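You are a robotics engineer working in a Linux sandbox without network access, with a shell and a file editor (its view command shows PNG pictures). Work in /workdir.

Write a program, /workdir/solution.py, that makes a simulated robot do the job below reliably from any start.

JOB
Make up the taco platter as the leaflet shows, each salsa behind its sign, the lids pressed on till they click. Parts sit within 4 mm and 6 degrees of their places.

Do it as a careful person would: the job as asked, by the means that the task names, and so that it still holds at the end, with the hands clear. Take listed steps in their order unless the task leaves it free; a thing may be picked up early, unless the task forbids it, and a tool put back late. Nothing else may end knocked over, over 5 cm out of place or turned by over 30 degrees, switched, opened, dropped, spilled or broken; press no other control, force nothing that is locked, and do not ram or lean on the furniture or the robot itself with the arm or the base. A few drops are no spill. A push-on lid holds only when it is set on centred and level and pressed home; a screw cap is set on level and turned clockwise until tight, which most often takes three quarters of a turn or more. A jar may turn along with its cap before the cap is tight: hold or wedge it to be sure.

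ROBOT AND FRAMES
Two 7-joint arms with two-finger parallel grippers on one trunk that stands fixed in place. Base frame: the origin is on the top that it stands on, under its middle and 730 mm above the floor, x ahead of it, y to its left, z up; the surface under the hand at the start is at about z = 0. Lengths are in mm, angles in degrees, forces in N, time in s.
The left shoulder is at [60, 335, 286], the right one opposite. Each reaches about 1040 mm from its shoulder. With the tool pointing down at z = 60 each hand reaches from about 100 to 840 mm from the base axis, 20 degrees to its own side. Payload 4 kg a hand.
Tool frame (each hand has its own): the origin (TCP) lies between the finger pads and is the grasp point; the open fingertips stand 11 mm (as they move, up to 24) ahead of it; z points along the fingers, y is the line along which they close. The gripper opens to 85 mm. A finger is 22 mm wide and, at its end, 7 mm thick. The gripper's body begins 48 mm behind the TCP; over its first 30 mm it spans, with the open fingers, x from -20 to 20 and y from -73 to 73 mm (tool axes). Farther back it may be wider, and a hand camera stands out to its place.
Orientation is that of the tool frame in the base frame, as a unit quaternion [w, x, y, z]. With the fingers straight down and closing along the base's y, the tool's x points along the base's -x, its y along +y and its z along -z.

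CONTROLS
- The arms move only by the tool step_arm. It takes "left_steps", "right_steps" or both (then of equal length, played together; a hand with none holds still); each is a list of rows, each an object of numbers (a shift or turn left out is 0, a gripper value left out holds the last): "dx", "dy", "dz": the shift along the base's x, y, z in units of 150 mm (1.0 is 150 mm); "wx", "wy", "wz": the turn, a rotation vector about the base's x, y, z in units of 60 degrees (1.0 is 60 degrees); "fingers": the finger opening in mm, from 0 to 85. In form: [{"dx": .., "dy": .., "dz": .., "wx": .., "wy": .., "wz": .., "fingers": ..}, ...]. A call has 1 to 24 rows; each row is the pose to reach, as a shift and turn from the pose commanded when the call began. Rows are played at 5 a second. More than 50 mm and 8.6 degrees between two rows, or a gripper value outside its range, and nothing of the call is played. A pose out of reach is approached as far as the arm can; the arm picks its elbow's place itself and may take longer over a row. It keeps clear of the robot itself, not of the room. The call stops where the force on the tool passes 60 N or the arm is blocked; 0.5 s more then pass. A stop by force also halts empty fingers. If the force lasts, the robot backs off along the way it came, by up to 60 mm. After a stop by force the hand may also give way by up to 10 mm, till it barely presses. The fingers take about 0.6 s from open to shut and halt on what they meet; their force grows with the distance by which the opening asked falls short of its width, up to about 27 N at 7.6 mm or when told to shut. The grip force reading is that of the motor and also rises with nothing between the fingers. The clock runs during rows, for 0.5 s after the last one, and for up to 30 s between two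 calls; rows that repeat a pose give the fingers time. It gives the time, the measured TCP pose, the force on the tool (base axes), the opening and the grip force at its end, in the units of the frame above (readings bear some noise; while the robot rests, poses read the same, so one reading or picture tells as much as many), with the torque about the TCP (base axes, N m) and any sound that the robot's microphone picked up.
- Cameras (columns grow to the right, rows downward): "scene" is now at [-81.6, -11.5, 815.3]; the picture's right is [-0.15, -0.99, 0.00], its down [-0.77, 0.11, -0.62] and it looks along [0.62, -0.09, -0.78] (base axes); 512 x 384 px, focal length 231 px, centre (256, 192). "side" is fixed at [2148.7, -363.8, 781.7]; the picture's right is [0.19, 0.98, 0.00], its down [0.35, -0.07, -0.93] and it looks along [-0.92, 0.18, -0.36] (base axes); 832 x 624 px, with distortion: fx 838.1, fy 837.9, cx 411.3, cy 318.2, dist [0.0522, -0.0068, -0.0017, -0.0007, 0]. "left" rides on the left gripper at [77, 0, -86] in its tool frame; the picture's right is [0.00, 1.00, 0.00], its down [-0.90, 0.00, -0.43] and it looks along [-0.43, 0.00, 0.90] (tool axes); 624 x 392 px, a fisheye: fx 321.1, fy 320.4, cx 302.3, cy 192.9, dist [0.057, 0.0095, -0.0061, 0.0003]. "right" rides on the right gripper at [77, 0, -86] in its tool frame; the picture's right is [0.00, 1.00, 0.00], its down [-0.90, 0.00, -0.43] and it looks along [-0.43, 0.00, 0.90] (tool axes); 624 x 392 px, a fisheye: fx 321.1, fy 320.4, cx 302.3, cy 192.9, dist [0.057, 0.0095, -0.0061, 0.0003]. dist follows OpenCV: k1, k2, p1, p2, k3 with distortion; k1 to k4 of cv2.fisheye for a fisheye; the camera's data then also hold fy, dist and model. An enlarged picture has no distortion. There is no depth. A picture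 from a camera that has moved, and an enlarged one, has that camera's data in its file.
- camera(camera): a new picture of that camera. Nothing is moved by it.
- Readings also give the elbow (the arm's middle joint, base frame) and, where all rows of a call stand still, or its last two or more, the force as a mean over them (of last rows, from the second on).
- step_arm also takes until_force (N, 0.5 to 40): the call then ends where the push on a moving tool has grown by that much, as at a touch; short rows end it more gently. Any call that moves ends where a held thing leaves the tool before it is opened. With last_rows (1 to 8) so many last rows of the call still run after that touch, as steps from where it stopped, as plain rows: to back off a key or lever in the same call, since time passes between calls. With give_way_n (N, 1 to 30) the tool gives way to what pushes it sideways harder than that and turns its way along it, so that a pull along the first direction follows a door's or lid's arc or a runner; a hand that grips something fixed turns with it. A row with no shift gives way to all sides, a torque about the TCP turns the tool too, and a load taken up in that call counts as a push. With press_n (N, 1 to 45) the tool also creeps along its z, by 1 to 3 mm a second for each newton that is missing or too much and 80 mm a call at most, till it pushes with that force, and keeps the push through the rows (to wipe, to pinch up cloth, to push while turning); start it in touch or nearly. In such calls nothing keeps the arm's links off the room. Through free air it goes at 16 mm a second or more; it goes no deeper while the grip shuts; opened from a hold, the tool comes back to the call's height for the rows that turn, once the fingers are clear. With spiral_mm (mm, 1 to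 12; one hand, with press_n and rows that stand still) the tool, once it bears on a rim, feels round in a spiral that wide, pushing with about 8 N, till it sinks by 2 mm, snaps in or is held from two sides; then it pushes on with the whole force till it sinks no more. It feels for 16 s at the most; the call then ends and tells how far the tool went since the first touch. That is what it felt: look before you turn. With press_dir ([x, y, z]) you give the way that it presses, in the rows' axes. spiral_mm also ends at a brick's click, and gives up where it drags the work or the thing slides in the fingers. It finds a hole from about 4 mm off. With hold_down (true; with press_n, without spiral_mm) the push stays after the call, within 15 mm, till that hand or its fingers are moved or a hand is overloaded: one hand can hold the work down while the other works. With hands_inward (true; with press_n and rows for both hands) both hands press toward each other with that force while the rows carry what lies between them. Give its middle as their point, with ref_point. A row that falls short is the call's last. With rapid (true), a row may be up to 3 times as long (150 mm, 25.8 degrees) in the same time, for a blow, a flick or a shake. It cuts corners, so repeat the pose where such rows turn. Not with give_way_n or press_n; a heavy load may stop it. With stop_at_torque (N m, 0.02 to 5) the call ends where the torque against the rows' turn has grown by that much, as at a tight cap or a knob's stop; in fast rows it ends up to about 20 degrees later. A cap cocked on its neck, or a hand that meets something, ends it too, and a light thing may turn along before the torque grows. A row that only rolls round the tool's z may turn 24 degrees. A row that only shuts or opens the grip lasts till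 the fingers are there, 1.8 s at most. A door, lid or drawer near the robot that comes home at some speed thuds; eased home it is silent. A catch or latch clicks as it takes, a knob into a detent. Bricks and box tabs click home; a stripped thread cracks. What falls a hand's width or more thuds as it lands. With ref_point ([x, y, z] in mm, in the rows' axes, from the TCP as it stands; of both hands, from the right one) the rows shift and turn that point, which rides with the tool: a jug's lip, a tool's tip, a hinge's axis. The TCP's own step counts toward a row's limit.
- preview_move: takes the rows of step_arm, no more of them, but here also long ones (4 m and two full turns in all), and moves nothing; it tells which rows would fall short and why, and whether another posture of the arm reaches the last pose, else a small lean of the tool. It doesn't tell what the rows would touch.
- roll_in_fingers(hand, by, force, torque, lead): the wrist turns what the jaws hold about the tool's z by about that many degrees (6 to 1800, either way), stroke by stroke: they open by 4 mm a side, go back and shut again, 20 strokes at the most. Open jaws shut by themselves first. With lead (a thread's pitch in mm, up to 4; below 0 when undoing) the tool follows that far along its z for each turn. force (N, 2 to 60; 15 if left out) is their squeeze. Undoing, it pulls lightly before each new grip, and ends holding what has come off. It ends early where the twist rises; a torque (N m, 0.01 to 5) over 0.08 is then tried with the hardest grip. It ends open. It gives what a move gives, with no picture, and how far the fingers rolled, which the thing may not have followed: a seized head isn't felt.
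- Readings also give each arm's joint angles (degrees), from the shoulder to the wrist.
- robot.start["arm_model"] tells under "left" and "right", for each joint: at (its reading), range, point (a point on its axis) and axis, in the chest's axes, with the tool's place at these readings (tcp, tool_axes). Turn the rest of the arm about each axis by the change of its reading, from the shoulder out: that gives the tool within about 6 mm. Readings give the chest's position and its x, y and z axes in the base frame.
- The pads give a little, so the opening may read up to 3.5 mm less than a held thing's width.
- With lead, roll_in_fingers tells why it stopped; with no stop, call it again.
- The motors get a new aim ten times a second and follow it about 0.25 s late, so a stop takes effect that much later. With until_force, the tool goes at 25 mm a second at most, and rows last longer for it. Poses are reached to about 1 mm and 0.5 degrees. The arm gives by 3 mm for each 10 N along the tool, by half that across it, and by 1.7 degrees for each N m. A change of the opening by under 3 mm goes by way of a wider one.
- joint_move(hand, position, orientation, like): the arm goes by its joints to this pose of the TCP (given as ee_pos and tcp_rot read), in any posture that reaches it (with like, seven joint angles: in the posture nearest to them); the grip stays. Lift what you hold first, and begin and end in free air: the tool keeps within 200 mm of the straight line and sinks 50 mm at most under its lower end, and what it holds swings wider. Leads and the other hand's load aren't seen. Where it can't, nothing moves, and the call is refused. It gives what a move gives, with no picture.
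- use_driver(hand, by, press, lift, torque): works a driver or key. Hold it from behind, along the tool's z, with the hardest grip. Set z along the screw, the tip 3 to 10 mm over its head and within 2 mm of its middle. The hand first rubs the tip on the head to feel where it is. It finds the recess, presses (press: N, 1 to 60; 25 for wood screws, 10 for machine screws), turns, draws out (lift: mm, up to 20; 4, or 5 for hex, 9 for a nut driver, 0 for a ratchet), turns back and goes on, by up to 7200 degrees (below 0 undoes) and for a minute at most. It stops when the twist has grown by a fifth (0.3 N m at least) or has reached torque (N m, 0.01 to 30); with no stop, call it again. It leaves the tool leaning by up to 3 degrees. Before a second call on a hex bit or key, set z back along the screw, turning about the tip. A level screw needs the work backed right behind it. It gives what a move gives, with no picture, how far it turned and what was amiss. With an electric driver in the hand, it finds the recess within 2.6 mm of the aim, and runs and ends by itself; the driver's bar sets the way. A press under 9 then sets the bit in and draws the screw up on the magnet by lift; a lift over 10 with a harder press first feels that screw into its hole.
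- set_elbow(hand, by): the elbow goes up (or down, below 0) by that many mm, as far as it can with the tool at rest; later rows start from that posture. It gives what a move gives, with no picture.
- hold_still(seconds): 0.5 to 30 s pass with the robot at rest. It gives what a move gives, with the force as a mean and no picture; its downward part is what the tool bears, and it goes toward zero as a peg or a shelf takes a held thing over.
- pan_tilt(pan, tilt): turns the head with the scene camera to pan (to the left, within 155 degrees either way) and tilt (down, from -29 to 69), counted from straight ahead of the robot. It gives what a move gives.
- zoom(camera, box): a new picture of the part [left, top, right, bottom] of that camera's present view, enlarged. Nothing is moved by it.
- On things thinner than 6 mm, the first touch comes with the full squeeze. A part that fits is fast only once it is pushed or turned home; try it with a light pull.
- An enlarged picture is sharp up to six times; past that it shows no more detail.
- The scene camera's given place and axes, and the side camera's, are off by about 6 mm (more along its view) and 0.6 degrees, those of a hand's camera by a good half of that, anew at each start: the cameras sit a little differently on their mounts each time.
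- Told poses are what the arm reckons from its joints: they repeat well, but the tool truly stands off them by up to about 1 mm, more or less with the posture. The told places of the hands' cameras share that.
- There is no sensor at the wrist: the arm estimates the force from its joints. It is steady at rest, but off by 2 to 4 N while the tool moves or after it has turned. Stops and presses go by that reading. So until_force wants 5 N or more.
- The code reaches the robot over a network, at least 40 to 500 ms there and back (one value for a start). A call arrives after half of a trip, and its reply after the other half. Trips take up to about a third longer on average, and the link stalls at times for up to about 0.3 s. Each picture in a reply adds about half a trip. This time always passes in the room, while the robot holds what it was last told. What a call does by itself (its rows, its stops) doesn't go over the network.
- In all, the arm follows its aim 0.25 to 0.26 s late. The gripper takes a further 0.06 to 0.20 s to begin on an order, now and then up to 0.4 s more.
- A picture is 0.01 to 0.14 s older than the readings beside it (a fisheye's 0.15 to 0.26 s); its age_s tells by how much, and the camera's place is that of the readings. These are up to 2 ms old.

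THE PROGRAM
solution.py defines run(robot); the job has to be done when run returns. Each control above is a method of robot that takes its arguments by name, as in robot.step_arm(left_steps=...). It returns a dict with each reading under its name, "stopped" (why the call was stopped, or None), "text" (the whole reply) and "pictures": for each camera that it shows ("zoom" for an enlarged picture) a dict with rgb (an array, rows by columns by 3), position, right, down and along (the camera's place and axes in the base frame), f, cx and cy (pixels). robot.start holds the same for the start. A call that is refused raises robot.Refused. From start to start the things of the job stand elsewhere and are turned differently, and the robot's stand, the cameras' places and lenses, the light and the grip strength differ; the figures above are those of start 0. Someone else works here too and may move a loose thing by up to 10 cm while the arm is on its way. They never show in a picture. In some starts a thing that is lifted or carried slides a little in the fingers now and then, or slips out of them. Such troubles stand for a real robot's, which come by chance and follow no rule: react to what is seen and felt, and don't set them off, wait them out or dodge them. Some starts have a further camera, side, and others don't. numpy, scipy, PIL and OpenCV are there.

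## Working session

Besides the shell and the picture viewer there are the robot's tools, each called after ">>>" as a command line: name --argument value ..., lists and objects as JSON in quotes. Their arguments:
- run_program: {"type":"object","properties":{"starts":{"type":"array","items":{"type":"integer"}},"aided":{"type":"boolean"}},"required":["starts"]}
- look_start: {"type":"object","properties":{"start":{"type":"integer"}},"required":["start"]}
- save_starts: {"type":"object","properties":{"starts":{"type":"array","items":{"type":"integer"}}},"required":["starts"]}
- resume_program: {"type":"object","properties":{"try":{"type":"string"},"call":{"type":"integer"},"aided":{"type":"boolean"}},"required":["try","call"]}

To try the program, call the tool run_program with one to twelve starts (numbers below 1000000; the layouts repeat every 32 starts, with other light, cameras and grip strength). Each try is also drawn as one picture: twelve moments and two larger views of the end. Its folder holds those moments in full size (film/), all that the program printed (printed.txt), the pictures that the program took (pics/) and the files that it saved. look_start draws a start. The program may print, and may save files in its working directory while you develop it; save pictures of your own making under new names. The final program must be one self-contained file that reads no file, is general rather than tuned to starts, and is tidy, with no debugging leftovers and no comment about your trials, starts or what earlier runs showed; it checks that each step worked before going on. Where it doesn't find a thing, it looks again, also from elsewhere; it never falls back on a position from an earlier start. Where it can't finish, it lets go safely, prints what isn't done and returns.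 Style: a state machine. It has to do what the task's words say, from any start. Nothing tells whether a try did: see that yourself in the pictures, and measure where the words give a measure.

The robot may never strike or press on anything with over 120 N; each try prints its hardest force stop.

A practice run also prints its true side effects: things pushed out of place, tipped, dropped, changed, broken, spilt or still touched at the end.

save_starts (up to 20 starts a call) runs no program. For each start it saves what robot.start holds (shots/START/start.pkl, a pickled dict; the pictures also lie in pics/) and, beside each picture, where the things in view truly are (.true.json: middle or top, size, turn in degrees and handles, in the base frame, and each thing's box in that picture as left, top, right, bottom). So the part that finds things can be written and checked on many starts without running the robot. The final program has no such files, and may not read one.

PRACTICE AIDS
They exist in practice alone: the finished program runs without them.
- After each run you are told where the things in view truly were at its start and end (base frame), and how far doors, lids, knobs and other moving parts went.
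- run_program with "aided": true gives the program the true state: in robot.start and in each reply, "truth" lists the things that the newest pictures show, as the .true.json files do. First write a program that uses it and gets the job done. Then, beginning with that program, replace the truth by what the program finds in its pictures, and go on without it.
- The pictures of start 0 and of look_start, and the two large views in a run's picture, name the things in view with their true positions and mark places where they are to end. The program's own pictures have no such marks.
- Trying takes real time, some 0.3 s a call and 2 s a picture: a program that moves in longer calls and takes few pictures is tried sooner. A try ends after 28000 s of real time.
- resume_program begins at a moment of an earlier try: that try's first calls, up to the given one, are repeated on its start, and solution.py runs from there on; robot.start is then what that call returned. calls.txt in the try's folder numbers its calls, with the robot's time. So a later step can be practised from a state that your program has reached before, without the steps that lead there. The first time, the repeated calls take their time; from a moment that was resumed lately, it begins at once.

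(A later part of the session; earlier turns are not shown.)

```bash
cd /workdir; cat src/e_world.py src/f_survey.py
```

```text
# ---------------------------------------------------------------- the bench and what is on it

# Extents about the board's middle: (x from, x to), (y from, y to).
BENCH = ((-430.0, 160.0), (-575.0, 548.0))
MAT = ((-240.0, 130.0), (-470.0, 465.0))
COUNTER_Y, COUNTER_TOP = 564.0, 175.0
AREAS = [(x, y) for y in (-370.0, 0.0, 360.0) for x in (-250.0, 10.0)]
AREA_HALF = np.array([175.0, 215.0])


class Solid:
    """A convex obstacle. `slack` is how much nearer than usual the fingers may come to it."""

    def __init__(self, planes, corners, slack=0.0):
        self.planes, self.slack = planes, slack
        self.low, self.high = corners.min(0), corners.max(0)

    @classmethod
    def around(cls, corners, slack=0.0):
        return cls(hull_planes(corners), corners, slack)


def clearance(solids, balls, enough=40.0):
    """The smallest gap between the balls (x, y, z, radius) and the solids, up to `enough`."""
    least = enough
    for solid in solids:
        outside = np.maximum(solid.low - balls[:, :3], balls[:, :3] - solid.high).max(1) - balls[:, 3]
        near = outside < least - solid.slack
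        if near.any():
            gaps = (balls[near, :3] @ solid.planes[:, :3].T + solid.planes[:, 3]).max(1) - balls[near, 3]
            least = min(least, float(np.maximum(gaps, outside[near]).min()) + solid.slack)
    return least


def carry_balls(matrix, balls):
    return np.column_stack([carry(matrix, balls[:, :3]), balls[:, 3]])


class Thing:
    """A loose part: where it was last seen, and whether it has been set in a place."""

    def __init__(self, kind, pose):
        self.kind, self.pose = kind, pose
        self.place = None

    @property
    def middle(self):
        return carry(self.pose, self.kind.middle)

    @property
    def tilt(self):
        return angle_between(self.pose[:3, 2], Z)

    @property
    def foot(self):
        return float(carry(self.pose, self.kind.corners)[:, 2].min())

    def fall(self):
        """Takes a thing that lies on its side as one of the fallen kind."""
        fallen = FALLEN[self.kind]
        poses = [self.pose @ spin(degrees) @ inverse(fallen.own) for degrees in self.kind.spins()]
        self.kind, self.pose = fallen, max(poses, key=lambda pose: pose[2, 2])

    def restore(self):
        if isinstance(self.kind, Fallen):
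            self.kind, self.pose = self.kind.proper, self.pose @ self.kind.own

    def surroundings(self, margin):
        corners = carry(self.pose, self.kind.corners)
        return np.vstack([corners + margin * way for way in (X, -X, Y, -Y)])

    def solids(self):
        moved = inverse(self.pose)
        return [Solid(planes @ moved, carry(self.pose, hull)) for planes, hull in zip(self.kind.planes, self.kind.hulls)]


class World:
    """What is known of the bench, and the ways through the air above it."""

    def __init__(self, board):
        self.board = board
        self.leaflet = None
        self.things = []
        self.doubts = []

    def forget(self, thing):
        """Strikes a thing off, and remembers that it could not be taken where it seemed to be."""
        if thing in self.things:
            self.things.remove(thing)
            self.doubts.append(thing.middle)

    def on_board(self, x, y, z=0.0):
        return self.board @ frame((x, y, z))

    def on_bench(self, x, y, height=0.0):
        return carry(self.board, (x, y, height - BOARD_TOP))

    def level_under(self, point):
        x, y, _ = carry(inverse(self.board), point)
        if abs(x) < 110 and abs(y) < 170:
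            return BOARD_TOP
        return MAT_TOP if MAT[0][0] < x < MAT[0][1] and MAT[1][0] < y < MAT[1][1] else 0.0

    def fixtures(self):
        def block(x, y, z, slack=0.0):
            return Solid.around(carry(self.board, box_corners(x, y, np.array(z) - BOARD_TOP)), slack)

        solids = [block((-900, BENCH[0][1]), BENCH[1], (-40, 0), 3.0),
                  block(*MAT, (-40, MAT_TOP), 3.0),
                  block((-110, 110), (-170, 170), (-40, BOARD_TOP), 3.0),
                  block((SLOT_X - 6.5, SLOT_X + 6.5), (-142, 142), (0, BOARD_TOP + SLOT_HEIGHT)),
                  block((-1200, 900), (-900, BENCH[1][0]), (-40, 1500), -4.0),
                  block((-1200, 260), (COUNTER_Y, 1200), (-40, COUNTER_TOP), -4.0),
                  block((-1200, 260), (COUNTER_Y + 45, 1200), (-40, COUNTER_TOP + 100), -4.0)]
        if self.leaflet is None:
            solids.append(block((-520, -300), (-330, 330), (0, 265)))
        else:
            card = carry(self.leaflet, box_corners((0,), (-212, 212), (0, 300)))
            solids.append(Solid.around(np.vstack([card, card * (1, 1, 0) - (0, 0, 5)]), -4.0))
        return solids

    def solids(self, *ignored):
        return self.fixtures() + [solid for thing in self.things if thing not in ignored for solid in thing.solids()]

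    def vacant(self, thing, solids):
        """Whether a thing would lie on the bench with its core clear of the solids."""
        x, y, _ = carry(inverse(self.board), thing.middle)
        low = max(thing.foot, self.level_under(thing.middle)) + 8
        core = np.array([(*thing.middle[:2], z, 0.0) for z in (low, max(low, thing.middle[2]))])
        return BENCH[0][0] < x < BENCH[0][1] and BENCH[1][0] < y < BENCH[1][1] and clearance(solids, core) > 1

    def masked(self, shot, *ignored):
        """The shot with the known things, apart from the ignored ones, as blinds."""
        shot = copy.copy(shot)
        shot.blinds = shot.blinds + [solid.planes for thing in self.things if thing not in ignored for solid in thing.solids()]
        return shot

    def travel(self, hand, goal, fingers=None, load=None, ignored=()):
        """Takes the tool to a pose by the lowest clear way. `load` is points held, in the tool frame."""
        start, solids = hand.tool, self.solids(*ignored)
        body = np.vstack([gripper_balls(opening) for opening in {hand.opening, hand.opening if fingers is None else fingers}])
        if load is not None:
            body = np.vstack([body, np.column_stack([load, np.zeros(len(load))])])

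        def room(poses):
            return clearance(solids, np.vstack([part for pose in poses for part in (carry_balls(pose, body), hand.arm_balls(pose))]))

        if room([goal]) < -5:
            raise Setback(f"no room for the {hand.side} hand")
        wanted = min(10.0, room([start]) - 1, room([goal]) - 1)
        limit = max(1.0, hand.strain(start), hand.strain(goal)) + 0.1
        x, y, _ = carry(inverse(self.board), (start[:3, 3] + goal[:3, 3]) / 2)
        open_air = self.on_bench(np.clip(x, -140, -40), np.clip(y, -400, 400), min(start[2, 3], goal[2, 3]))
        detours = [[], [frame(start[:3, 3], goal[:3, :3])], [frame(goal[:3, 3], start[:3, :3])],
                   [frame(open_air, start[:3, :3]), frame(open_air, goal[:3, :3])]]
        best = (-np.inf, None)
        for lift, detour in sorted(itertools.product((0, 15, 30, 50, 75, 105, 140, 190, 260), range(4)),
                                   key=lambda option: option[0] + 35 * option[1]):
            level = min(start[2, 3], goal[2, 3]) + lift
            way = [shifted(pose, max(level - pose[2, 3], 0) * Z) for pose in [start] + detours[detour] + [goal]] + [goal]
            way = [pose for before, pose in zip([start] + way, way) if not np.allclose(before, pose, atol=1e-3)] or [goal]
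            poses = hand.through(way, 20.0)
            merit = room(poses) - 40 * max(0.0, max(hand.strain(pose) for pose in poses) - limit)
            best = max(best, (merit, way), key=lambda option: option[0])
            if merit >= wanted:
                break
        if room(hand.through(best[1], 20.0)) < min(wanted, 0.0) - 2:
            raise Setback(f"no clear way for the {hand.side} hand")
        hand.move(*best[1], fingers=fingers)

    def vantage(self, hand, target, distance, yaws=None, leans=(0, 12, 24, 36), above=9.0):
        """The handiest clear tool pose from which the camera sees a point."""
        solids, body = self.solids(), gripper_balls(85.0)
        now = lean_and_yaw(hand.tool[:3, :3])[1]
        yaws = now + np.arange(-180, 180, 20) if yaws is None else yaws

        def cost(option):
            pose, lean = option
            turning = abs(hand.twist(pose) - hand.twist(hand.tool))
            room = clearance(solids, np.vstack([carry_balls(pose, body), hand.arm_balls(pose)]))
            return 100 * max(0.0, hand.strain(pose) - 0.6) + 2 * max(0.0, 25 - room) + 0.1 * turning + 0.1 * abs(lean)

        return min(((hand.viewpoint(target, distance, yaw, lean, above), lean) for yaw in yaws for lean in leans), key=cost)[0]


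def find_board(shots):
    """The board's rough pose: the best fit of its rectangle to the wood colour in a picture."""
    cell, best = 4.0, (0.0, None)
    x, y = np.meshgrid(np.arange(200, 1000, cell), np.arange(-600, 600, cell), indexing="ij")
    for shot in shots:
        pixels = shot.project(np.stack([x, y, np.full_like(x, BOARD_TOP)], -1))
        rgb, seen = shot.sample(pixels, 0.7), shot.holds(pixels)
        grey = np.median(rgb[seen], axis=0)
        wood = np.float32(has_colour(rgb / grey * 128, "wood") & seen)
        for yaw in np.arange(-20, 21, 2.0):
            grid = np.stack(np.meshgrid(*[np.arange(-60, 61) * cell] * 2, indexing="ij"), -1)
            outside = (np.abs(grid @ turn(Z, yaw)[:2, :2]) - (110, 170)).max(-1)
            kernel = np.float32((outside <= 0) * 1.0 - (outside > 0) * (outside < 30))
            score = cv2.filter2D(wood, -1, kernel / (outside <= 0).sum(), borderType=cv2.BORDER_CONSTANT)
            at = np.unravel_index(np.argmax(score), score.shape)
            if score[at] > best[0]:
                best = (score[at], frame((x[at], y[at], BOARD_TOP), turn(Z, yaw)))
    return best[1] if best[0] > 0.45 else None


def balance(shot, world):
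    """Colour gains that make the mat around the board a middle grey."""
    ring = [world.on_bench(-130, y, MAT_TOP) for y in range(-200, 201, 25)]
    ring += [world.on_bench(x, y, MAT_TOP) for x in range(-110, 111, 20) for y in (-195, 190)]
    ring = np.array(ring)[unblocked(shot, np.array(ring))]
    return np.median(shot.sample(shot.project(ring), 1.5), axis=0) if len(ring) > 8 else None


def judge(kind, shots, pose):
    """How well the pictures bear out a thing at a pose; above zero it counts as seen."""
    edges, count = edge_support(kind.outline, shots, pose)
    if count < 24:
        return -1.0
    return edges - kind.least_support - 1.5 * max(0.0, 0.7 - colour_support(kind.outline, shots, pose))


def settle(kind, shots, start, world, reaches=(6, 5, 4, 3, 2, 1.5, 1, 1)):
    """Fits a thing that rests somewhere, preferring it level on the bench. Returns its merit and its pose."""
    free = fit(kind.outline, shots, start, (8, 8, 6, 10, 10, 6), reaches)
    options = [(judge(kind, shots, free) - 0.04, free)]
    if angle_between(free[:3, 2], Z) < 25:
        top = carry(free, kind.height * Z)
        sight, expected = top - shots[-1].camera[:3, 3], world.level_under(top)
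        for level in {expected, min((0.0, MAT_TOP, BOARD_TOP), key=lambda z: abs(z - free[2, 3]))}:
            foot = top + sight * (level + kind.height - top[2]) / sight[2] - kind.height * Z
            if abs(level - free[2, 3]) < 18:
                pose = frame(foot, turn_between(free[:3, 2], Z) @ free[:3, :3])
                pose = fit(kind.outline, shots, pose, (8, 8, 0.7, 0.3, 0.3, 6), reaches[2:])
                options.append((judge(kind, shots, pose) - 0.02 * (level != expected), pose))
    return max(options, key=lambda option: option[0])


def detect(kind, plans, world, count, solids):
    """The likeliest things of a kind that the plans show clear of the solids, as (merit, pose)."""
    found = []
    for tilt in kind.tilts():
        searches = [plan.search(kind.outline, kind.attitudes(tilt), min(0.6 * kind.radius, 25)) for plan in plans]
        starts = ((shot, start) for _, shot, start in heapq.merge(*searches, key=lambda option: -option[0])
                  if world.vacant(Thing(kind, start), solids))
        found += [settle(kind, [shot], start, world) for shot, start in itertools.islice(starts, 2 * count + 2)]
    found = [(merit, pose) for merit, pose in found if merit > 0 and -12 < Thing(kind, pose).foot < 90]
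    return sorted(found, key=lambda option: -option[0])


def find_leaflet(shot, world):
    """The leaflet's pose and its order of salsas, or None where they cannot be made out."""
    def posed(x, y, yaw):
        return frame(world.on_bench(x, y, 3.0), world.board[:3, :3] @ turn(Z, yaw) @ turn(Y, -LEAFLET_LEAN))

    grey = cv2.GaussianBlur(shot.rgb.mean(2), (0, 0), 2.0)
    offsets = LEAFLET.inward * np.sign(LEAFLET.tint[:, :1]) * 7.0
    shifts = np.array([(x, y, 0) for x in np.arange(-420, -200, 7.0) for y in np.arange(-200, 201, 7.0)])
    options = []
    for yaw in np.arange(-30, 31, 3.0):
        light, dark = (shot.project(carry(posed(0, 0, yaw), LEAFLET.point + way * offsets)
                                    + (shifts @ world.board[:3, :3].T)[:, None]).astype(np.float32) for way in (1, -1))
        step = cv2.remap(grey, light, None, cv2.INTER_LINEAR) - cv2.remap(grey, dark, None, cv2.INTER_LINEAR)
        score = (np.clip(step, -40, 40) * (shot.holds(light) & shot.holds(dark))).mean(1)
        options.append((score.max(), yaw, shifts[np.argmax(score)]))
    for _, yaw, shift in sorted(options, key=lambda option: -option[0])[:3]:
        pose = fit(LEAFLET, [shot], posed(shift[0], shift[1], yaw), (15, 15, 2, 0.3, 1, 5), (14, 10, 7, 5, 3, 2, 2))
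        cups = carry(pose, DRAWN_CUPS)
        if edge_support(LEAFLET, [shot], pose)[0] < 0.4 or not unblocked(shot, cups).all():
            continue
        colours = shot.sample(shot.project(cups), 1.5)
        colours /= colours.sum(1, keepdims=True)
        inks = np.array([(0.52, 0.26, 0.22), (0.33, 0.44, 0.23), (0.48, 0.34, 0.18), (0.34, 0.34, 0.32)])
        gaps = np.linalg.norm(colours[:, None] - inks, axis=2)
        places, salsas = linear_sum_assignment(gaps)
        if gaps[places, salsas].max() < 0.11:
            return pose, [SALSAS[k] for k in salsas]
    return None


# ---------------------------------------------------------------- getting to know the bench

KIT = [(RACK, 1), (RAIL, 1), (TACO, 3), (LIME, 2), (LID, 4)] + [(kind, 1) for kind in (*CUPS.values(), *SIGNS.values())]
SURVEY_YAWS = ((-20, 0, 20), (-80, -60, 60, 80), (-130, -110, 110, 130))


class Scout:
    """Moves the hand cameras about to calibrate them and to find things."""

    def __init__(self, rig):
        self.rig = rig
        self.world = None
        self.order = None
        self.working = None
        self.calibrated = []

    def find_bench(self):
        shot = Shot(self.rig.robot.start["pictures"]["scene"])
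        for hand in self.rig.hands.values():
            hand.move(shifted(hand.tool, max(0.0, 335 - hand.tool[2, 3]) * Z), fingers=85)
        board = find_board([shot])
        for pan in (0, 20, -20):
            if board is None:
                self.rig.call("pan_tilt", pan=pan, tilt=50)
                shots = [Shot(self.rig.call("camera", camera="scene")["pictures"]["scene"])]
                board = find_board(shots + [hand.look() for hand in self.rig.hands.values()])
        if board is None:
            raise Setback("the serving board is not in sight")
        self.world = World(board)

    def park(self, hand):
        self.world.travel(hand, frame((335, hand.outward * 365, 370), aimed(0.0)), fingers=85)
        hand.lift_elbow()

    def back_off(self):
        """Takes the working hand up out of trouble and parks it."""
        hand = self.working
        hand.play(hand.through([shifted(hand.tool, np.clip(260 - hand.tool[2, 3], 1, 80) * Z)], 20.0))
        hand.lift_elbow()
        self.park(hand)

    def engage(self, hand):
        """Makes room for a hand by parking the other."""
        if self.working is not hand:
            self.park(next(other for other in self.rig.hands.values() if other is not hand))
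            self.working = hand

    def calibrate(self, hand):
        """Finds how the camera truly sits on the hand, from views of the board all round."""
        self.engage(hand)
        world, out, shots = self.world, hand.outward, []
        for x, y, yaw, lean in ((-120, 150, -135, 0), (-70, -10, -75, 0), (-140, -40, -10, 18), (-90, 190, 55, 0)):
            pose = frame(world.on_bench(x, out * y, 245), aimed(out * yaw, lean))
            while hand.strain(pose) > 0.5 and np.linalg.norm(pose[:2, 3] - hand.shoulder[:2]) > 450:
                pose = shifted(pose, -10 * heading(hand.bearing(pose)))
            world.travel(hand, pose, fingers=85)
            shots.append(hand.look(carry(world.board, box_corners((-115, 115), (-175, 175), (0,)))))
        greys = [grey for grey in (balance(shot, world) for shot in shots) if grey is not None]
        if greys:
            hand.gains = hand.gains * 128 / np.median(greys, axis=0)
        for shot in shots:
            plan = Plan(shot, world.board[:3, 3], 220.0, BOARD_TOP)
            yaw = azimuth(world.board[:3, 0])
            for _, _, start in itertools.islice(plan.search(BOARD, [spin(yaw + k) for k in range(-4, 5)], 30), 1):
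                board = fit(BOARD, shots, start, (8, 8, 0.1, 0.02, 0.02, 2), (8, 6, 5, 4, 3, 2, 2, 1.2, 1, 0.8),
                            mount_spread=(3, 3, 3, 0.4, 0.4, 0.4))
                if edge_support(BOARD, shots, board)[0] > 0.55:
                    world.board = frame(np.r_[board[:2, 3], BOARD_TOP], turn(Z, azimuth(board[:3, 0])))
                    self.calibrated.append(hand)
                    return
                hand.mount[:] = np.eye(4)
        raise Setback(f"the {hand.side} camera could not make out the board")

    def read_leaflet(self, hand):
        self.engage(hand)
        for x, y in ((-160, 0), (-130, 70), (-130, -70), (-100, 0)):
            self.world.travel(hand, frame(self.world.on_bench(x, y, 250), aimed(0.0, -8.0)), fingers=85)
            found = find_leaflet(hand.look(), self.world)
            if found:
                self.world.leaflet, self.order = found
                return
        raise Setback("the leaflet could not be read")

    def view_area(self, centre, half, distance, yaws=None):
        hand = self.rig.hands["left" if centre[1] > self.world.board[1, 3] else "right"]
        self.engage(hand)
        self.world.travel(hand, self.world.vantage(hand, centre, distance, yaws), fingers=85)
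        hand.lift_elbow()
        return hand.look(centre + box_corners((-half[0], half[0]), (-half[1], half[1]), (0,)))

    def missing(self, kind):
        return dict(KIT)[kind] - sum(thing.kind is kind for thing in self.world.things)

    def enter(self, plans, witnesses=()):
        """Adds the missing things that the plans show, and that the witnesses' pictures bear out."""
        world = self.world
        for kind in [kind for kind, _ in KIT if self.missing(kind)]:
            found = detect(kind, plans, world, self.missing(kind), world.solids())
            if witnesses:
                found = [settle(kind, [world.masked(shot) for shot in witnesses], pose, world) for _, pose in found[:4]]
            things = [(merit, Thing(kind, kind.turned_like(pose, world.board))) for merit, pose in found if merit > 0]
            for _, thing in sorted(things, key=lambda option: self.doubt(option[1]) - option[0]):
                if self.missing(kind) and world.vacant(thing, world.solids()):
                    world.things.append(thing)

    def doubt(self, thing):
        return 0.15 * sum(np.linalg.norm(thing.middle - point) < 30 for point in self.world.doubts)

    def take_stock(self, yaws, areas=AREAS):
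        """Looks over the bench for whatever is missing."""
        centres = [self.world.on_bench(x, y, MAT_TOP) for x, y in areas]
        shots = [self.view_area(centre, AREA_HALF, 400.0, yaws) for centre in centres]
        self.enter([Plan(shot, centre, AREA_HALF + 60, MAT_TOP / 2) for shot, centre in zip(shots, centres)])

    def look_round(self, point):
        """Looks from two sides for whatever is missing near a point, on the bench or on top of other things."""
        centre, half = np.r_[point[:2], MAT_TOP], np.full(2, 165.0)
        shots = [self.view_area(centre, half, 330.0)]
        yaw = lean_and_yaw(shots[0].tool[:3, :3])[1]
        shots.append(self.view_area(centre, half, 330.0, yaw + np.array([-100, -80, -60, 60, 80, 100])))
        self.enter([Plan(shot, centre, half + 40, level) for shot in shots for level in (6.0, 34.0, 62.0)], shots)

    def clutter(self, side):
        """Points, as balls, where the mat on one side of the board does not look bare."""
        centre, half = self.world.on_bench(-60, side * 240, MAT_TOP), np.array([200.0, 250.0])
        plan = Plan(self.view_area(centre, half, 430.0, (-20, 0, 20)), centre, half, MAT_TOP)
        rough = (plan.strength((0, 0, 0)).max(0) > 0.45) | (plan.pooled(~plan.seen) > 0)
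        rough[[0, -1]] = rough[:, [0, -1]] = True
        points = plan.low + np.argwhere(rough) * plan.CELL
        return np.column_stack([points, np.full(len(points), MAT_TOP + 18), np.zeros(len(points))])
```

```bash
cd /workdir; cat src/g_grips.py src/h_porter.py
```

```text
# ---------------------------------------------------------------- choosing how to hold a thing

CRUISE = 96.0


class Place:
    """Where a thing is to rest: an offset from a landmark, which is another place or the board.

    `lip` is how far above its seat the thing first meets what guides it in.
    """

    def __init__(self, name, kind, offset, lip, landmark=None):
        self.name, self.kind, self.offset, self.lip, self.landmark = name, kind, offset, lip, landmark
        self.thing = None

    def pose(self, world):
        return (world.board if self.landmark is None else self.landmark.thing.pose) @ self.offset


def stopover(world, kind, pose):
    return Place("stopover", kind, inverse(world.board) @ pose, SLOT_HEIGHT)


class Grip:
    """One way to take a thing and set it down: `hold` is the tool's pose in the thing's frame.

    The spins turn that frame about its own axis; the gaps are the fingers' room on either side.
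    """

    def __init__(self, cost, hand, hold, take, put):
        self.cost, self.hand, self.hold = cost, hand, hold
        (self.take_spin, self.take_gap), (self.put_spin, self.put_gap) = take, put


def hold_on(kind, contact, lean):
    """The tool's pose on a thing, with the pads' lowest corner at its floor and close under the contact."""
    rotation = aimed(0.0, lean)
    sin, cos, way = np.sin(np.radians(abs(lean))), np.cos(np.radians(lean)), 1.0 if lean >= 0 else -1.0
    depth = (contact[2] - kind.floor - 11 * sin) / cos
    ahead = max(depth * sin - 11 * cos, -2.5 * cos / max(sin, 1e-6))
    corner = np.array([contact[0] + way * ahead, contact[1], kind.floor])
    return frame(corner - rotation @ (-way * 11, 0, tip_depth(kind.width)), rotation)


def over(tool, load=None):
    """The tool raised until its fingers and its load clear everything that stands on the bench."""
    points = np.array([(x, y, 24.0) for x in (-11, 11) for y in (-45, 45)])
    lowest = carry(tool, points if load is None else np.vstack([points, load]))[:, 2].min()
    return shifted(tool, max(CRUISE - lowest, 12.0) * Z)


def rate(hand, tool, width, load, solids):
    """The cost of gripping or letting go at a tool pose, and the gap that the fingers can open by."""
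    high = over(tool, load)
    strain = max(hand.strain(tool), hand.strain(high))
    if strain > 1:
        return np.inf, 0.0
    ramp = [shifted(tool, rise * Z) for rise in (0, 10, 22, 40)] + [high]
    fixed = np.vstack([carry_balls(tool, gripper_balls(width)), hand.arm_balls(tool), hand.arm_balls(high)])
    best = (np.inf, 0.0)
    for gap in (9.0, 6.0, 3.5):
        body = gripper_balls(width + 2 * gap)
        room = clearance(solids, np.vstack([fixed] + [carry_balls(pose, body) for pose in ramp]), 4.0)
        if room > -3:
            best = min(best, (6 * strain ** 2 + 0.35 * (9 - gap) + 0.7 * (4 - room) ** 2, gap))
        if room >= 4:
            break
    return best


def plan_grip(hands, thing, target, solids, failed=()):
    """The best grip by which one hand can bring a thing to a pose, or None; it shuns grips like the failed ones."""
    kind, best = thing.kind, None
    leans = np.linspace(-kind.most_lean, kind.most_lean, 2 * int(kind.most_lean / 5) + 1)
    for lean, contact, hand in itertools.product(sorted(leans, key=abs), kind.grip_at, hands):
        hold = hold_on(kind, contact, lean)
        load = carry(inverse(hold), kind.corners)
        base = 6 * (lean / kind.most_lean) ** 2 + 0.04 * max(0.0, -lean)
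        base += sum(2.0 for grip in failed if grip.hand is hand and angle_apart(grip.hold, hold) < 8)

        def ranked(pose, spins, bound):
            options = []
            for degrees in spins:
                tool = pose @ spin(degrees) @ hold
                slant = angle_between(tool[:3, 2], -Z)
                ease = 0.006 * abs(hand.twist(tool)) + (slant / 40) ** 2 + 20 * tool[2, 1] ** 2
                options.append((ease + 6 * hand.strain(tool) ** 2, ease, degrees, tool))
            found = (bound, None)
            for least, ease, degrees, tool in sorted(options, key=lambda option: option[0]):
                if least < found[0]:
                    cost, gap = rate(hand, tool, kind.width, load, solids)
                    found = min(found, (cost + ease, (degrees, gap)), key=lambda option: option[0])
            return found

        for spins in [[degrees] for degrees in kind.spins()] if kind in SIGNS.values() else [kind.spins()]:
            bound = (best.cost if best else 60.0) - base
            put_cost, put = ranked(target, spins, bound) if bound > 0 else (0.0, None)
            take_cost, take = ranked(thing.pose, spins, bound - put_cost) if put else (0.0, None)
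            if take:
                best = Grip(base + put_cost + take_cost, hand, hold, take, put)
    return best


def bare_spots(world, kind, clutter, solids):
    """Poses in which a thing can rest on the bare mat, the roomiest first and none much like another."""
    found = []
    for x, y in itertools.product(np.arange(MAT[0][0] + 45, MAT[0][1] - 40, 20), np.arange(MAT[1][0] + 50, MAT[1][1] - 45, 20)):
        point = world.on_bench(x, y, MAT_TOP)
        inside = np.all((point[:2] > clutter[:, :2].min(0)) & (point[:2] < clutter[:, :2].max(0)))
        if inside and clearance(solids, np.r_[point[:2], MAT_TOP + 12, 0.0][None]) > 5:
            near = clutter[np.linalg.norm(clutter[:, :2] - point[:2], axis=1) < kind.radius + 50]
            for attitude in kind.attitudes(kind.tilts()[0], 45.0):
                pose = frame(point, world.board[:3, :3]) @ attitude
                room = clearance(Thing(kind, pose).solids(), near, 45.0) if len(near) else 45.0
                found += [(room - 0.02 * abs(y), pose)] * (room > 10)
    spots = []
    for _, pose in sorted(found, key=lambda option: -option[0]):
        if all(np.linalg.norm(pose[:3, 3] - spot[:3, 3]) > 90 or angle_apart(pose, spot) > 20 for spot in spots):
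            spots.append(pose)
    return spots


def platter(order):
    """The places of the platter, in the order of the leaflet's steps."""
    rack = Place("rack", RACK, frame((*RACK_AT, 0)), PIN_HEIGHT)
    rail = Place("rail", RAIL, frame((*RAIL_AT, 0)), PIN_HEIGHT)
    tacos = [Place(f"taco {k + 1}", TACO, frame((0, y, 3)), 28.0, rack) for k, y in enumerate(VALLEYS[::-1])]
    limes = [Place(f"lime {k + 1}", LIME, frame((x, y, 0)), 7.0) for k, (x, y) in enumerate(RINGS[::-1])]
    cups = [Place(f"{colour} cup", CUPS[colour], frame((0, y, 0)), 14.0, rail) for colour, y in zip(order, STATIONS)]
    lids = [Place(f"lid of the {cup.name}", LID, frame((0, 0, LID_SEAT)), 9.0, cup) for cup in cups]
    signs = [Place(f"{colour} sign", SIGNS[colour], frame((SLOT_X, y, 0)), SLOT_HEIGHT) for colour, y in zip(order, STATIONS)]
    return [rack, rail] + tacos + limes + cups + lids + signs


# ---------------------------------------------------------------- taking and placing

def measure(thing, shots, world):
    """Finds a thing anew close to where it is thought to be; the last picture has to show it."""
    kind, shots = thing.kind, [world.masked(shot, thing) for shot in shots]
    options = [settle(kind, shots, thing.pose, world)]
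    if options[0][0] < 0.2:
        plan = Plan(shots[-1], thing.middle, kind.radius + 35, thing.foot)
        options += [settle(kind, shots, pose, world) for _, pose in detect(kind, [plan], world, 1, [])[:3]]
    merit, pose = max(options, key=lambda option: option[0])
    if min(merit, judge(kind, shots[-1:], pose) + 0.05) < 0:
        raise Setback(f"the {kind.title} is not seen where it was")
    thing.pose = kind.turned_like(pose, thing.pose)


def misfit(thing, seat):
    """How far a thing is from a seat, as a share of what is accepted."""
    pose = thing.kind.turned_like(thing.pose, seat)
    shift = np.linalg.norm(carry(pose, thing.kind.middle) - carry(seat, thing.kind.middle))
    return max(shift / 3.0, angle_apart(pose, seat) / 4.0)


class Porter:
    """Carries one thing to one place. `held` is its pose in the tool frame while it is gripped."""

    def __init__(self, scout, thing, place, grip, failed):
        self.scout, self.world, self.hand = scout, scout.world, grip.hand
        self.thing, self.kind, self.place, self.grip, self.failed = thing, thing.kind, place, grip, failed
        self.held = self.origin = self.seat = None

    @property
    def load(self):
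        return carry(self.held, self.kind.corners)

    @property
    def holding(self):
        return self.held is not None and self.kind.width - self.kind.squeeze + 1.2 < self.hand.opening < self.kind.width + 4

    def approach(self):
        """Measures the thing from two sides and ends above it, with the grip that suits it then."""
        thing, kind, world, hand = self.thing, self.kind, self.world, self.hand
        self.scout.engage(hand)
        lean, yaw = lean_and_yaw((thing.pose @ spin(self.grip.take_spin) @ self.grip.hold)[:3, :3])
        leans = np.clip(-lean[1], -10, 30) + np.array([0, -12, 12])
        world.travel(hand, world.vantage(hand, thing.middle, 190 + 0.6 * kind.radius, [yaw], leans, 14.0), fingers=85)
        hand.lift_elbow()
        far = hand.look(thing.surroundings(30))
        measure(thing, [far], world)
        for _ in range(3):
            grip = plan_grip([hand], thing, self.place.pose(world), world.solids(thing), self.failed)
            if grip is None:
                raise Setback(f"the {kind.title} cannot be gripped as planned")
            self.grip, planned = grip, thing.pose
            hand.set_fingers(kind.width + 2 * grip.take_gap)
            world.travel(hand, over(thing.pose @ spin(grip.take_spin) @ grip.hold))
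            hand.lift_elbow()
            measure(thing, [far, hand.look(thing.surroundings(15))], world)
            if misfit(thing, planned) < 2.5:
                break
        self.origin = thing.pose = thing.pose @ spin(grip.take_spin)

    def take(self):
        thing, kind, hand = self.thing, self.kind, self.hand
        goal = thing.pose @ self.grip.hold
        hand.move(over(goal))
        if hand.feel(7.0, (goal, 5.0)) and hand.tool[2, 3] > goal[2, 3] + 3:
            raise Setback(f"the fingers met something at the {kind.title}")
        hand.trim(goal)
        shot = self.world.masked(hand.look(thing.surroundings(10)), thing)
        if edge_support(kind.outline, [shot], fit(kind.outline, [shot], thing.pose, (2, 2, 2, 2, 2, 2), (3, 2, 1.5, 1)))[0] < 0.25:
            raise Setback(f"the {kind.title} is not between the fingers")
        hand.set_fingers(kind.width - kind.squeeze)
        self.held = inverse(hand.tool) @ thing.pose
        self.held[1, 3] = inverse(self.grip.hold)[1, 3]
        self.check_grip()
        self.rise(self.load)
        self.check_grip()

    def check_grip(self):
        if not self.holding:
            raise Setback(f"the {self.kind.title} is not in the grip")

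    def rise(self, load=None):
        hand = self.hand
        start, clear = hand.tool, shifted(hand.tool, 18 * Z)
        top = shifted(clear, max(1.0, over(start, load)[2, 3] - clear[2, 3]) * Z)
        hand.run(hand.between(start, clear, 7.0) + hand.between(clear, top, 20.0))

    def see_load(self, shot):
        """Finds how the thing sits in the fingers, in which it may have slid."""
        outline, start, axes = self.kind.gripped(self.hand.opening), shot.tool @ self.held, shot.tool[:3, :3]
        options = []
        for spread, reaches, doubt in (((2, 0.6, 1.5, 1.5, 5, 1.5), (4, 3, 2, 1.5, 1, 1), 0.0),
                                       ((8, 0.6, 8, 1.5, 14, 1.5), (12, 10, 8, 6, 4, 3, 2, 1.5, 1, 1), 0.08)):
            pose = fit(outline, [shot], start, spread, reaches, axes)
            options.append((edge_support(outline, [shot], pose)[0] - doubt, pose))
        support, pose = max(options, key=lambda option: option[0])
        if support < 0.25:
            raise Setback(f"the {self.kind.title} sits badly in the fingers")
        self.held, self.thing.pose = inverse(shot.tool) @ pose, pose

    def see_place(self, shots):
        """Finds the place anew from its landmark, as this camera sees it from here."""
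        world, landmark = self.world, self.place.landmark and self.place.landmark.thing
        outline, start = (landmark.kind.outline, landmark.pose) if landmark else (BOARD, world.board)
        shots = [world.masked(shot, landmark, self.thing) for shot in shots]
        for shot in shots:
            shot.blinds += [solid.planes for solid in Thing(self.kind, shot.tool @ self.held).solids() if self.kind is not LID]
        pose = fit(outline, shots, start, (2, 2, 0.7, 0.15, 0.15, 0.5), (3, 2, 1.5, 1, 0.8))
        support, count = edge_support(outline, shots, pose)
        if count > 40 and support < 0.25 and self.place.name != "stopover":
            raise Setback(f"the place of the {self.place.name} is not seen where it was")
        return pose @ self.place.offset

    def hover(self):
        """Brings the thing close above its seat, by what the camera shows of both."""
        thing, hand, shots = self.thing, self.hand, []
        for _ in range(4):
            self.check_grip()
            shots.append(hand.look(np.vstack([Thing(self.kind, pose).surroundings(45) for pose in (self.seat, hand.tool @ self.held)])))
            self.see_load(shots[-1])
            self.seat = self.see_place(shots[-2:]) @ spin(self.grip.put_spin)
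            self.held = inverse(hand.tool) @ self.kind.turned_like(thing.pose, self.seat)
            goal = shifted(self.seat @ inverse(self.held), (self.place.lip + 4) * Z)
            off = np.linalg.norm(carry(hand.tool, self.load) - carry(goal, self.load), axis=1).max()
            if off > 0.5:
                hand.move(goal, pace=15.0)
                hand.trim(goal)
            if off < 1.2:
                break

    def put(self):
        """Carries the thing over and lowers it until it is felt to rest in its seat."""
        hand, world = self.hand, self.world
        self.seat = self.place.pose(world) @ spin(self.grip.put_spin)
        world.travel(hand, over(self.seat @ inverse(self.held), self.load), load=self.load, ignored=[self.thing])
        for _ in range(3):
            self.hover()
            goal, hand.rig.sounds = self.seat @ inverse(self.held), ""
            hand.feel(5.5, (shifted(goal, 3 * Z), 3.0), (shifted(goal, -6 * Z), 1.2))
            self.check_grip()
            if hand.tool[2, 3] - goal[2, 3] < min(0.55 * self.place.lip, 6.0) and self.press_home(goal):
                return
            hand.move(shifted(goal, (self.place.lip + 4) * Z), pace=6.0)
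        raise Setback(f"the {self.kind.title} does not go into its place")

    def press_home(self, goal):
        """Presses a lid until it clicks; other things need no pressing."""
        hand = self.hand
        if self.kind is not LID or self.place.landmark is None:
            return True
        for force in (8.0, 14.0, 22.0, 32.0):
            if "snap" not in hand.rig.sounds and "click" not in hand.rig.sounds:
                hand.feel(force, (shifted(goal, -(3 + 0.45 * force) * Z), 1.5))
        return "snap" in hand.rig.sounds or "click" in hand.rig.sounds

    def let_go(self):
        hand = self.hand
        if self.held is not None:
            self.thing.pose, self.held = hand.tool @ self.held, None
            hand.set_fingers(max(hand.opening + 6, self.kind.width + 2 * self.grip.put_gap))
        self.rise()

    def release(self):
        """Lets go and returns whether the thing is seen to stay in its seat."""
        thing, hand = self.thing, self.hand
        self.let_go()
        thing.pose = self.kind.turned_like(self.seat, self.place.pose(self.world))
        measure(thing, [hand.look(thing.surroundings(25))], self.world)
        return misfit(thing, self.seat) < 1

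    def put_back(self):
        """Sets the thing down where it was taken."""
        hand, goal = self.hand, self.origin @ inverse(self.held)
        self.rise(self.load)
        self.world.travel(hand, over(goal, self.load), load=self.load, ignored=[self.thing])
        hand.trim(over(goal, self.load))
        hand.feel(5.5, (shifted(goal, 14 * Z), 5.0), (shifted(goal, -6 * Z), 2.0))
        self.let_go()

    def set_down(self):
        """Lowers the thing onto whatever is under it."""
        hand = self.hand
        hand.feel(5.5, (shifted(hand.tool, -(carry(hand.tool, self.load)[:, 2].min() + 4) * Z), 4.0))
        self.let_go()


# A taco on its side, in the frame of FALLEN[TACO]: the edge on which it rolls, and its upper rim.
TACO_HEEL, TACO_RIM = np.array([0, 25.5, 10.6]), np.array([0, -25.5, 44.0])
ROLL_OPENING = 50.0


def plan_roll(hands, thing, solids):
    """A hand and the tool poses by which one finger, hooked over its upper rim, rolls a taco upright."""
    heel, axis = carry(thing.pose, TACO_HEEL), -thing.pose[:3, 0]
    back = unit(np.cross(axis, Z))
    rims = [heel + turn(axis, angle) @ (carry(thing.pose, TACO_RIM) - heel) for angle in range(0, 67, 3)]
    tips = np.array([rims[0] + 25 * Z - 14 * back, rims[0] - 14 * back] + rims) + 1.5 * back - 9 * Z
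    tips[1:, 2] = np.maximum.accumulate(tips[1:, 2])
    options = []
    for hand, way in itertools.product(hands, (-1, 1)):
        rotation = aimed(azimuth(way * axis))
        poses = [frame(tip + back * ROLL_OPENING / 2 + tip_depth(ROLL_OPENING) * Z, rotation) for tip in tips]
        strain = max(hand.strain(pose) for pose in (over(poses[0]), poses[1], poses[-1]))
        room = clearance(solids, np.vstack([carry_balls(pose, gripper_balls(ROLL_OPENING)) for pose in poses[1::4]]))
        options += [(strain + 0.001 * abs(hand.twist(poses[0])), hand, poses)] * int(strain < 0.9 and room > 3)
    return min(options, key=lambda option: option[0])[1:] if options else None


def rolled(thing):
    """The taco as it will stand after the roll."""
    heel = carry(thing.pose, TACO_HEEL)
    pose = frame(heel) @ frame(rotation=turn(-thing.pose[:3, 0], 78)) @ frame(-heel) @ thing.pose @ thing.kind.own
    return Thing(TACO, pose)
```

```bash
cd /workdir; cat src/i_job.py
```

```text
# ---------------------------------------------------------------- the job

class State(enum.Enum):
    SURVEY = enum.auto()
    CHOOSE = enum.auto()
    SEARCH = enum.auto()
    APPROACH = enum.auto()
    TAKE = enum.auto()
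    PUT = enum.auto()
    RELEASE = enum.auto()
    ROLL = enum.auto()
    RECOVER = enum.auto()
    INSPECT = enum.auto()
    FINISH = enum.auto()
    DONE = enum.auto()


class Job:
    """The state machine: each state is a method that returns the next state."""
    MOST_SETBACKS, MOST_INSPECTIONS = 9, 3

    def __init__(self, robot):
        self.rig = Rig(robot)
        self.hands = list(self.rig.hands.values())
        self.scout = Scout(self.rig)
        self.places, self.place, self.porter, self.lost_at = [], None, None, None
        self.setbacks, self.failed_grips = collections.Counter(), collections.defaultdict(list)
        self.inspections = 0
        self.state = State.SURVEY

    @property
    def world(self):
        return self.scout.world

    def run(self):
        while self.state is not State.DONE:
            try:
                self.state = getattr(self, self.state.name.lower())()
            except Setback as setback:
                print(f"Setback in {self.state.name}: {setback}.")
                self.state = self.after_setback()

    def after_setback(self):
        self.setbacks[self.place] += 1
        return State.FINISH if self.setbacks[self.place] > self.MOST_SETBACKS else State.RECOVER

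    def survey(self):
        scout = self.scout
        if scout.world is None:
            scout.find_bench()
        for hand in self.hands:
            if hand not in scout.calibrated:
                scout.calibrate(hand)
        if scout.order is None:
            scout.read_leaflet(self.hands[-1 - self.setbacks[None] % 2])
        scout.take_stock(SURVEY_YAWS[0])
        if any(scout.missing(kind) for kind, _ in KIT):
            scout.take_stock(SURVEY_YAWS[1])
        self.places = platter(scout.order)
        return State.CHOOSE

    def choose(self):
        """Picks the next place, the thing for it and the way to bring it there."""
        self.porter, self.place = None, next((place for place in self.places if place.thing is None), None)
        if self.place is None:
            return State.INSPECT
        target = self.place.pose(self.world)
        loose = [thing for thing in self.world.things if thing.kind is self.place.kind and thing.place is None]
        loose.sort(key=lambda thing: np.linalg.norm(thing.middle - target[:3, 3]) + 1000 * self.scout.doubt(thing) + 5 * thing.tilt)
        if not loose:
            return State.SEARCH
        for route in (self.direct_route, self.route_by_stopover):
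            for thing in loose:
                self.porter = route(thing, target)
                if self.porter:
                    return State.APPROACH
        self.lost_at = loose[0].middle
        self.world.forget(loose[0])
        raise Setback(f"no hand can bring the {self.place.kind.title} to its place")

    def leg(self, thing, place):
        failed = self.failed_grips[self.place]
        grip = plan_grip(self.hands, thing, place.pose(self.world), self.world.solids(thing), failed)
        return grip and Porter(self.scout, thing, place, grip, failed)

    def direct_route(self, thing, target):
        return self.leg(thing, self.place)

    def route_by_stopover(self, thing, target):
        """The first leg of a way by a spot where the thing changes hands or grips, or is set upright."""
        world, kind, solids = self.world, thing.kind, self.world.solids(thing)
        if kind in SIGNS.values():
            slots = [place.pose(world) for place in self.places if place.kind in SIGNS.values() and place.thing is None]
            return self.first_leg(thing, slots, lambda pose: plan_grip(self.hands, Thing(kind, pose), target, solids))
        side = np.sign(thing.middle[1] - world.board[1, 3])
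        for clutter in map(self.scout.clutter, (side, -side)):
            porter = None
            if thing.tilt < 60 or kind is not TACO:
                porter = self.first_leg(thing, bare_spots(world, kind, clutter, solids)[:6],
                                        lambda pose: plan_grip(self.hands, Thing(kind, pose), target, solids))
            if porter is None and thing.tilt >= 60 and kind in FALLEN:
                thing.fall()
                porter = self.first_leg(thing, bare_spots(world, thing.kind, clutter, solids)[:40],
                                        lambda pose: self.way_on(Thing(FALLEN[kind], pose), target, solids))
                if porter is None:
                    thing.restore()
            if porter:
                return porter
        return None

    def way_on(self, fallen, target, solids):
        """The grip that takes a fallen thing on from a stopover."""
        if fallen.kind.proper is TACO:
            upright = rolled(fallen)
            clear = self.world.vacant(upright, solids) and plan_roll(self.hands, fallen, solids)
            return clear and plan_grip(self.hands, upright, target, solids)
        fallen.restore()
        return plan_grip(self.hands, fallen, target, solids)

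    def first_leg(self, thing, spots, onward):
        options = []
        for pose in spots:
            porter = self.leg(thing, stopover(self.world, thing.kind, pose))
            second = porter and onward(pose)
            if second:
                options.append((porter.grip.cost + second.cost + len(options), porter))
            if len(options) == 3:
                break
        return min(options, key=lambda option: option[0])[1] if options else None

    def search(self):
        """Looks for the missing thing near where it was lost, then over the whole bench from several sides."""
        scout, kind = self.scout, self.place.kind
        lost_at, self.lost_at = self.lost_at, None
        if lost_at is not None:
            scout.look_round(lost_at)
        if scout.missing(kind):
            scout.take_stock(SURVEY_YAWS[self.setbacks[self.place] % len(SURVEY_YAWS)])
        if not any(thing.kind is kind and thing.place is None for thing in self.world.things):
            raise Setback(f"the {kind.title} is not in sight")
        return State.CHOOSE

    def approach(self):
        self.porter.approach()
        return State.TAKE

    def take(self):
        self.porter.take()
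        return State.PUT

    def put(self):
        self.porter.put()
        return State.RELEASE

    def release(self):
        porter, thing = self.porter, self.porter.thing
        seated = porter.release()
        if porter.place is self.place:
            if not seated:
                print(f"The {thing.kind.title} is off its place and is set anew.")
                self.setbacks[self.place] += 1
                return State.CHOOSE if self.setbacks[self.place] <= self.MOST_SETBACKS else State.FINISH
            self.place.thing, thing.place = thing, self.place
        elif thing.kind is FALLEN[TACO]:
            return State.ROLL
        thing.restore()
        return State.CHOOSE

    def roll(self):
        thing, world = self.porter.thing, self.world
        plan = plan_roll(self.hands, thing, world.solids(thing))
        if plan is None:
            raise Setback("there is no room to roll the taco upright")
        hand, poses = plan
        self.scout.engage(hand)
        hand.set_fingers(ROLL_OPENING)
        world.travel(hand, over(poses[0]))
        hand.feel(9.0, *((pose, 5.0) for pose in poses))
        hand.move(over(hand.tool), pace=12.0)
        thing.kind, thing.pose = TACO, rolled(thing).pose
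        measure(thing, [hand.look(thing.surroundings(40))], world)
        if thing.tilt > 30:
            raise Setback("the taco did not stay upright")
        return State.CHOOSE

    def recover(self):
        """Frees the hand, putting back what it holds, and strikes off the thing so that it is sought anew."""
        porter, self.porter = self.porter, None
        if porter:
            self.failed_grips[self.place].append(porter.grip)
            self.free_hand(porter)
            self.lost_at = porter.thing.middle
            self.world.forget(porter.thing)
        elif self.scout.working:
            self.scout.back_off()
        if not self.places:
            return State.SURVEY
        return State.CHOOSE if self.lost_at is None else State.SEARCH

    @staticmethod
    def free_hand(porter):
        for remedy in (porter.put_back, porter.set_down):
            if porter.holding:
                try:
                    remedy()
                except Setback as setback:
                    print(f"Setback while setting the {porter.kind.title} down: {setback}.")
        try:
            porter.let_go()
        except Setback as setback:
            print(f"Setback while letting go: {setback}.")

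    def inspect(self):
        """Looks the platter over and reopens each place whose thing is seen to be off."""
        self.inspections += 1
        world, covered = self.world, [place.landmark for place in self.places]
        for y in (-85.0, 85.0):
            shot = self.scout.view_area(world.on_bench(15, y, 50), (135, 110), 290.0, (-20, 0, 20))
            board = fit(BOARD, [world.masked(shot)], world.board, (2, 2, 0.7, 0.15, 0.15, 0.5), (3, 2, 1.5, 1, 0.8))
            shot.told = world.board @ inverse(board) @ shot.told
            for place in self.places:
                if place.thing and place not in covered and carry(inverse(world.board), place.thing.middle)[1] * y > 0:
                    self.reopen_if_off(place, shot)
        undone = any(place.thing is None for place in self.places)
        return State.CHOOSE if undone and self.inspections <= self.MOST_INSPECTIONS else State.FINISH

    def reopen_if_off(self, place, shot):
        thing = place.thing
        try:
            measure(thing, [shot], self.world)
        except Setback:
            self.world.forget(thing)
            self.lost_at = thing.middle
        if thing not in self.world.things or misfit(thing, place.pose(self.world)) > 1.25:
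            print(f"The {place.name} is off its place.")
            place.thing = thing.place = None

    def finish(self):
        if self.porter:
            self.free_hand(self.porter)
        for hand in self.hands if self.world else ():
            try:
                self.scout.park(hand)
            except Setback as setback:
                print(f"Setback while parking: {setback}.")
        undone = [place.name for place in self.places if place.thing is None] if self.places else ["the whole platter"]
        print(f"Not done: {', '.join(undone)}." if undone else "The platter is made up.")
        return State.DONE


def run(robot):
    Job(robot).run()
```

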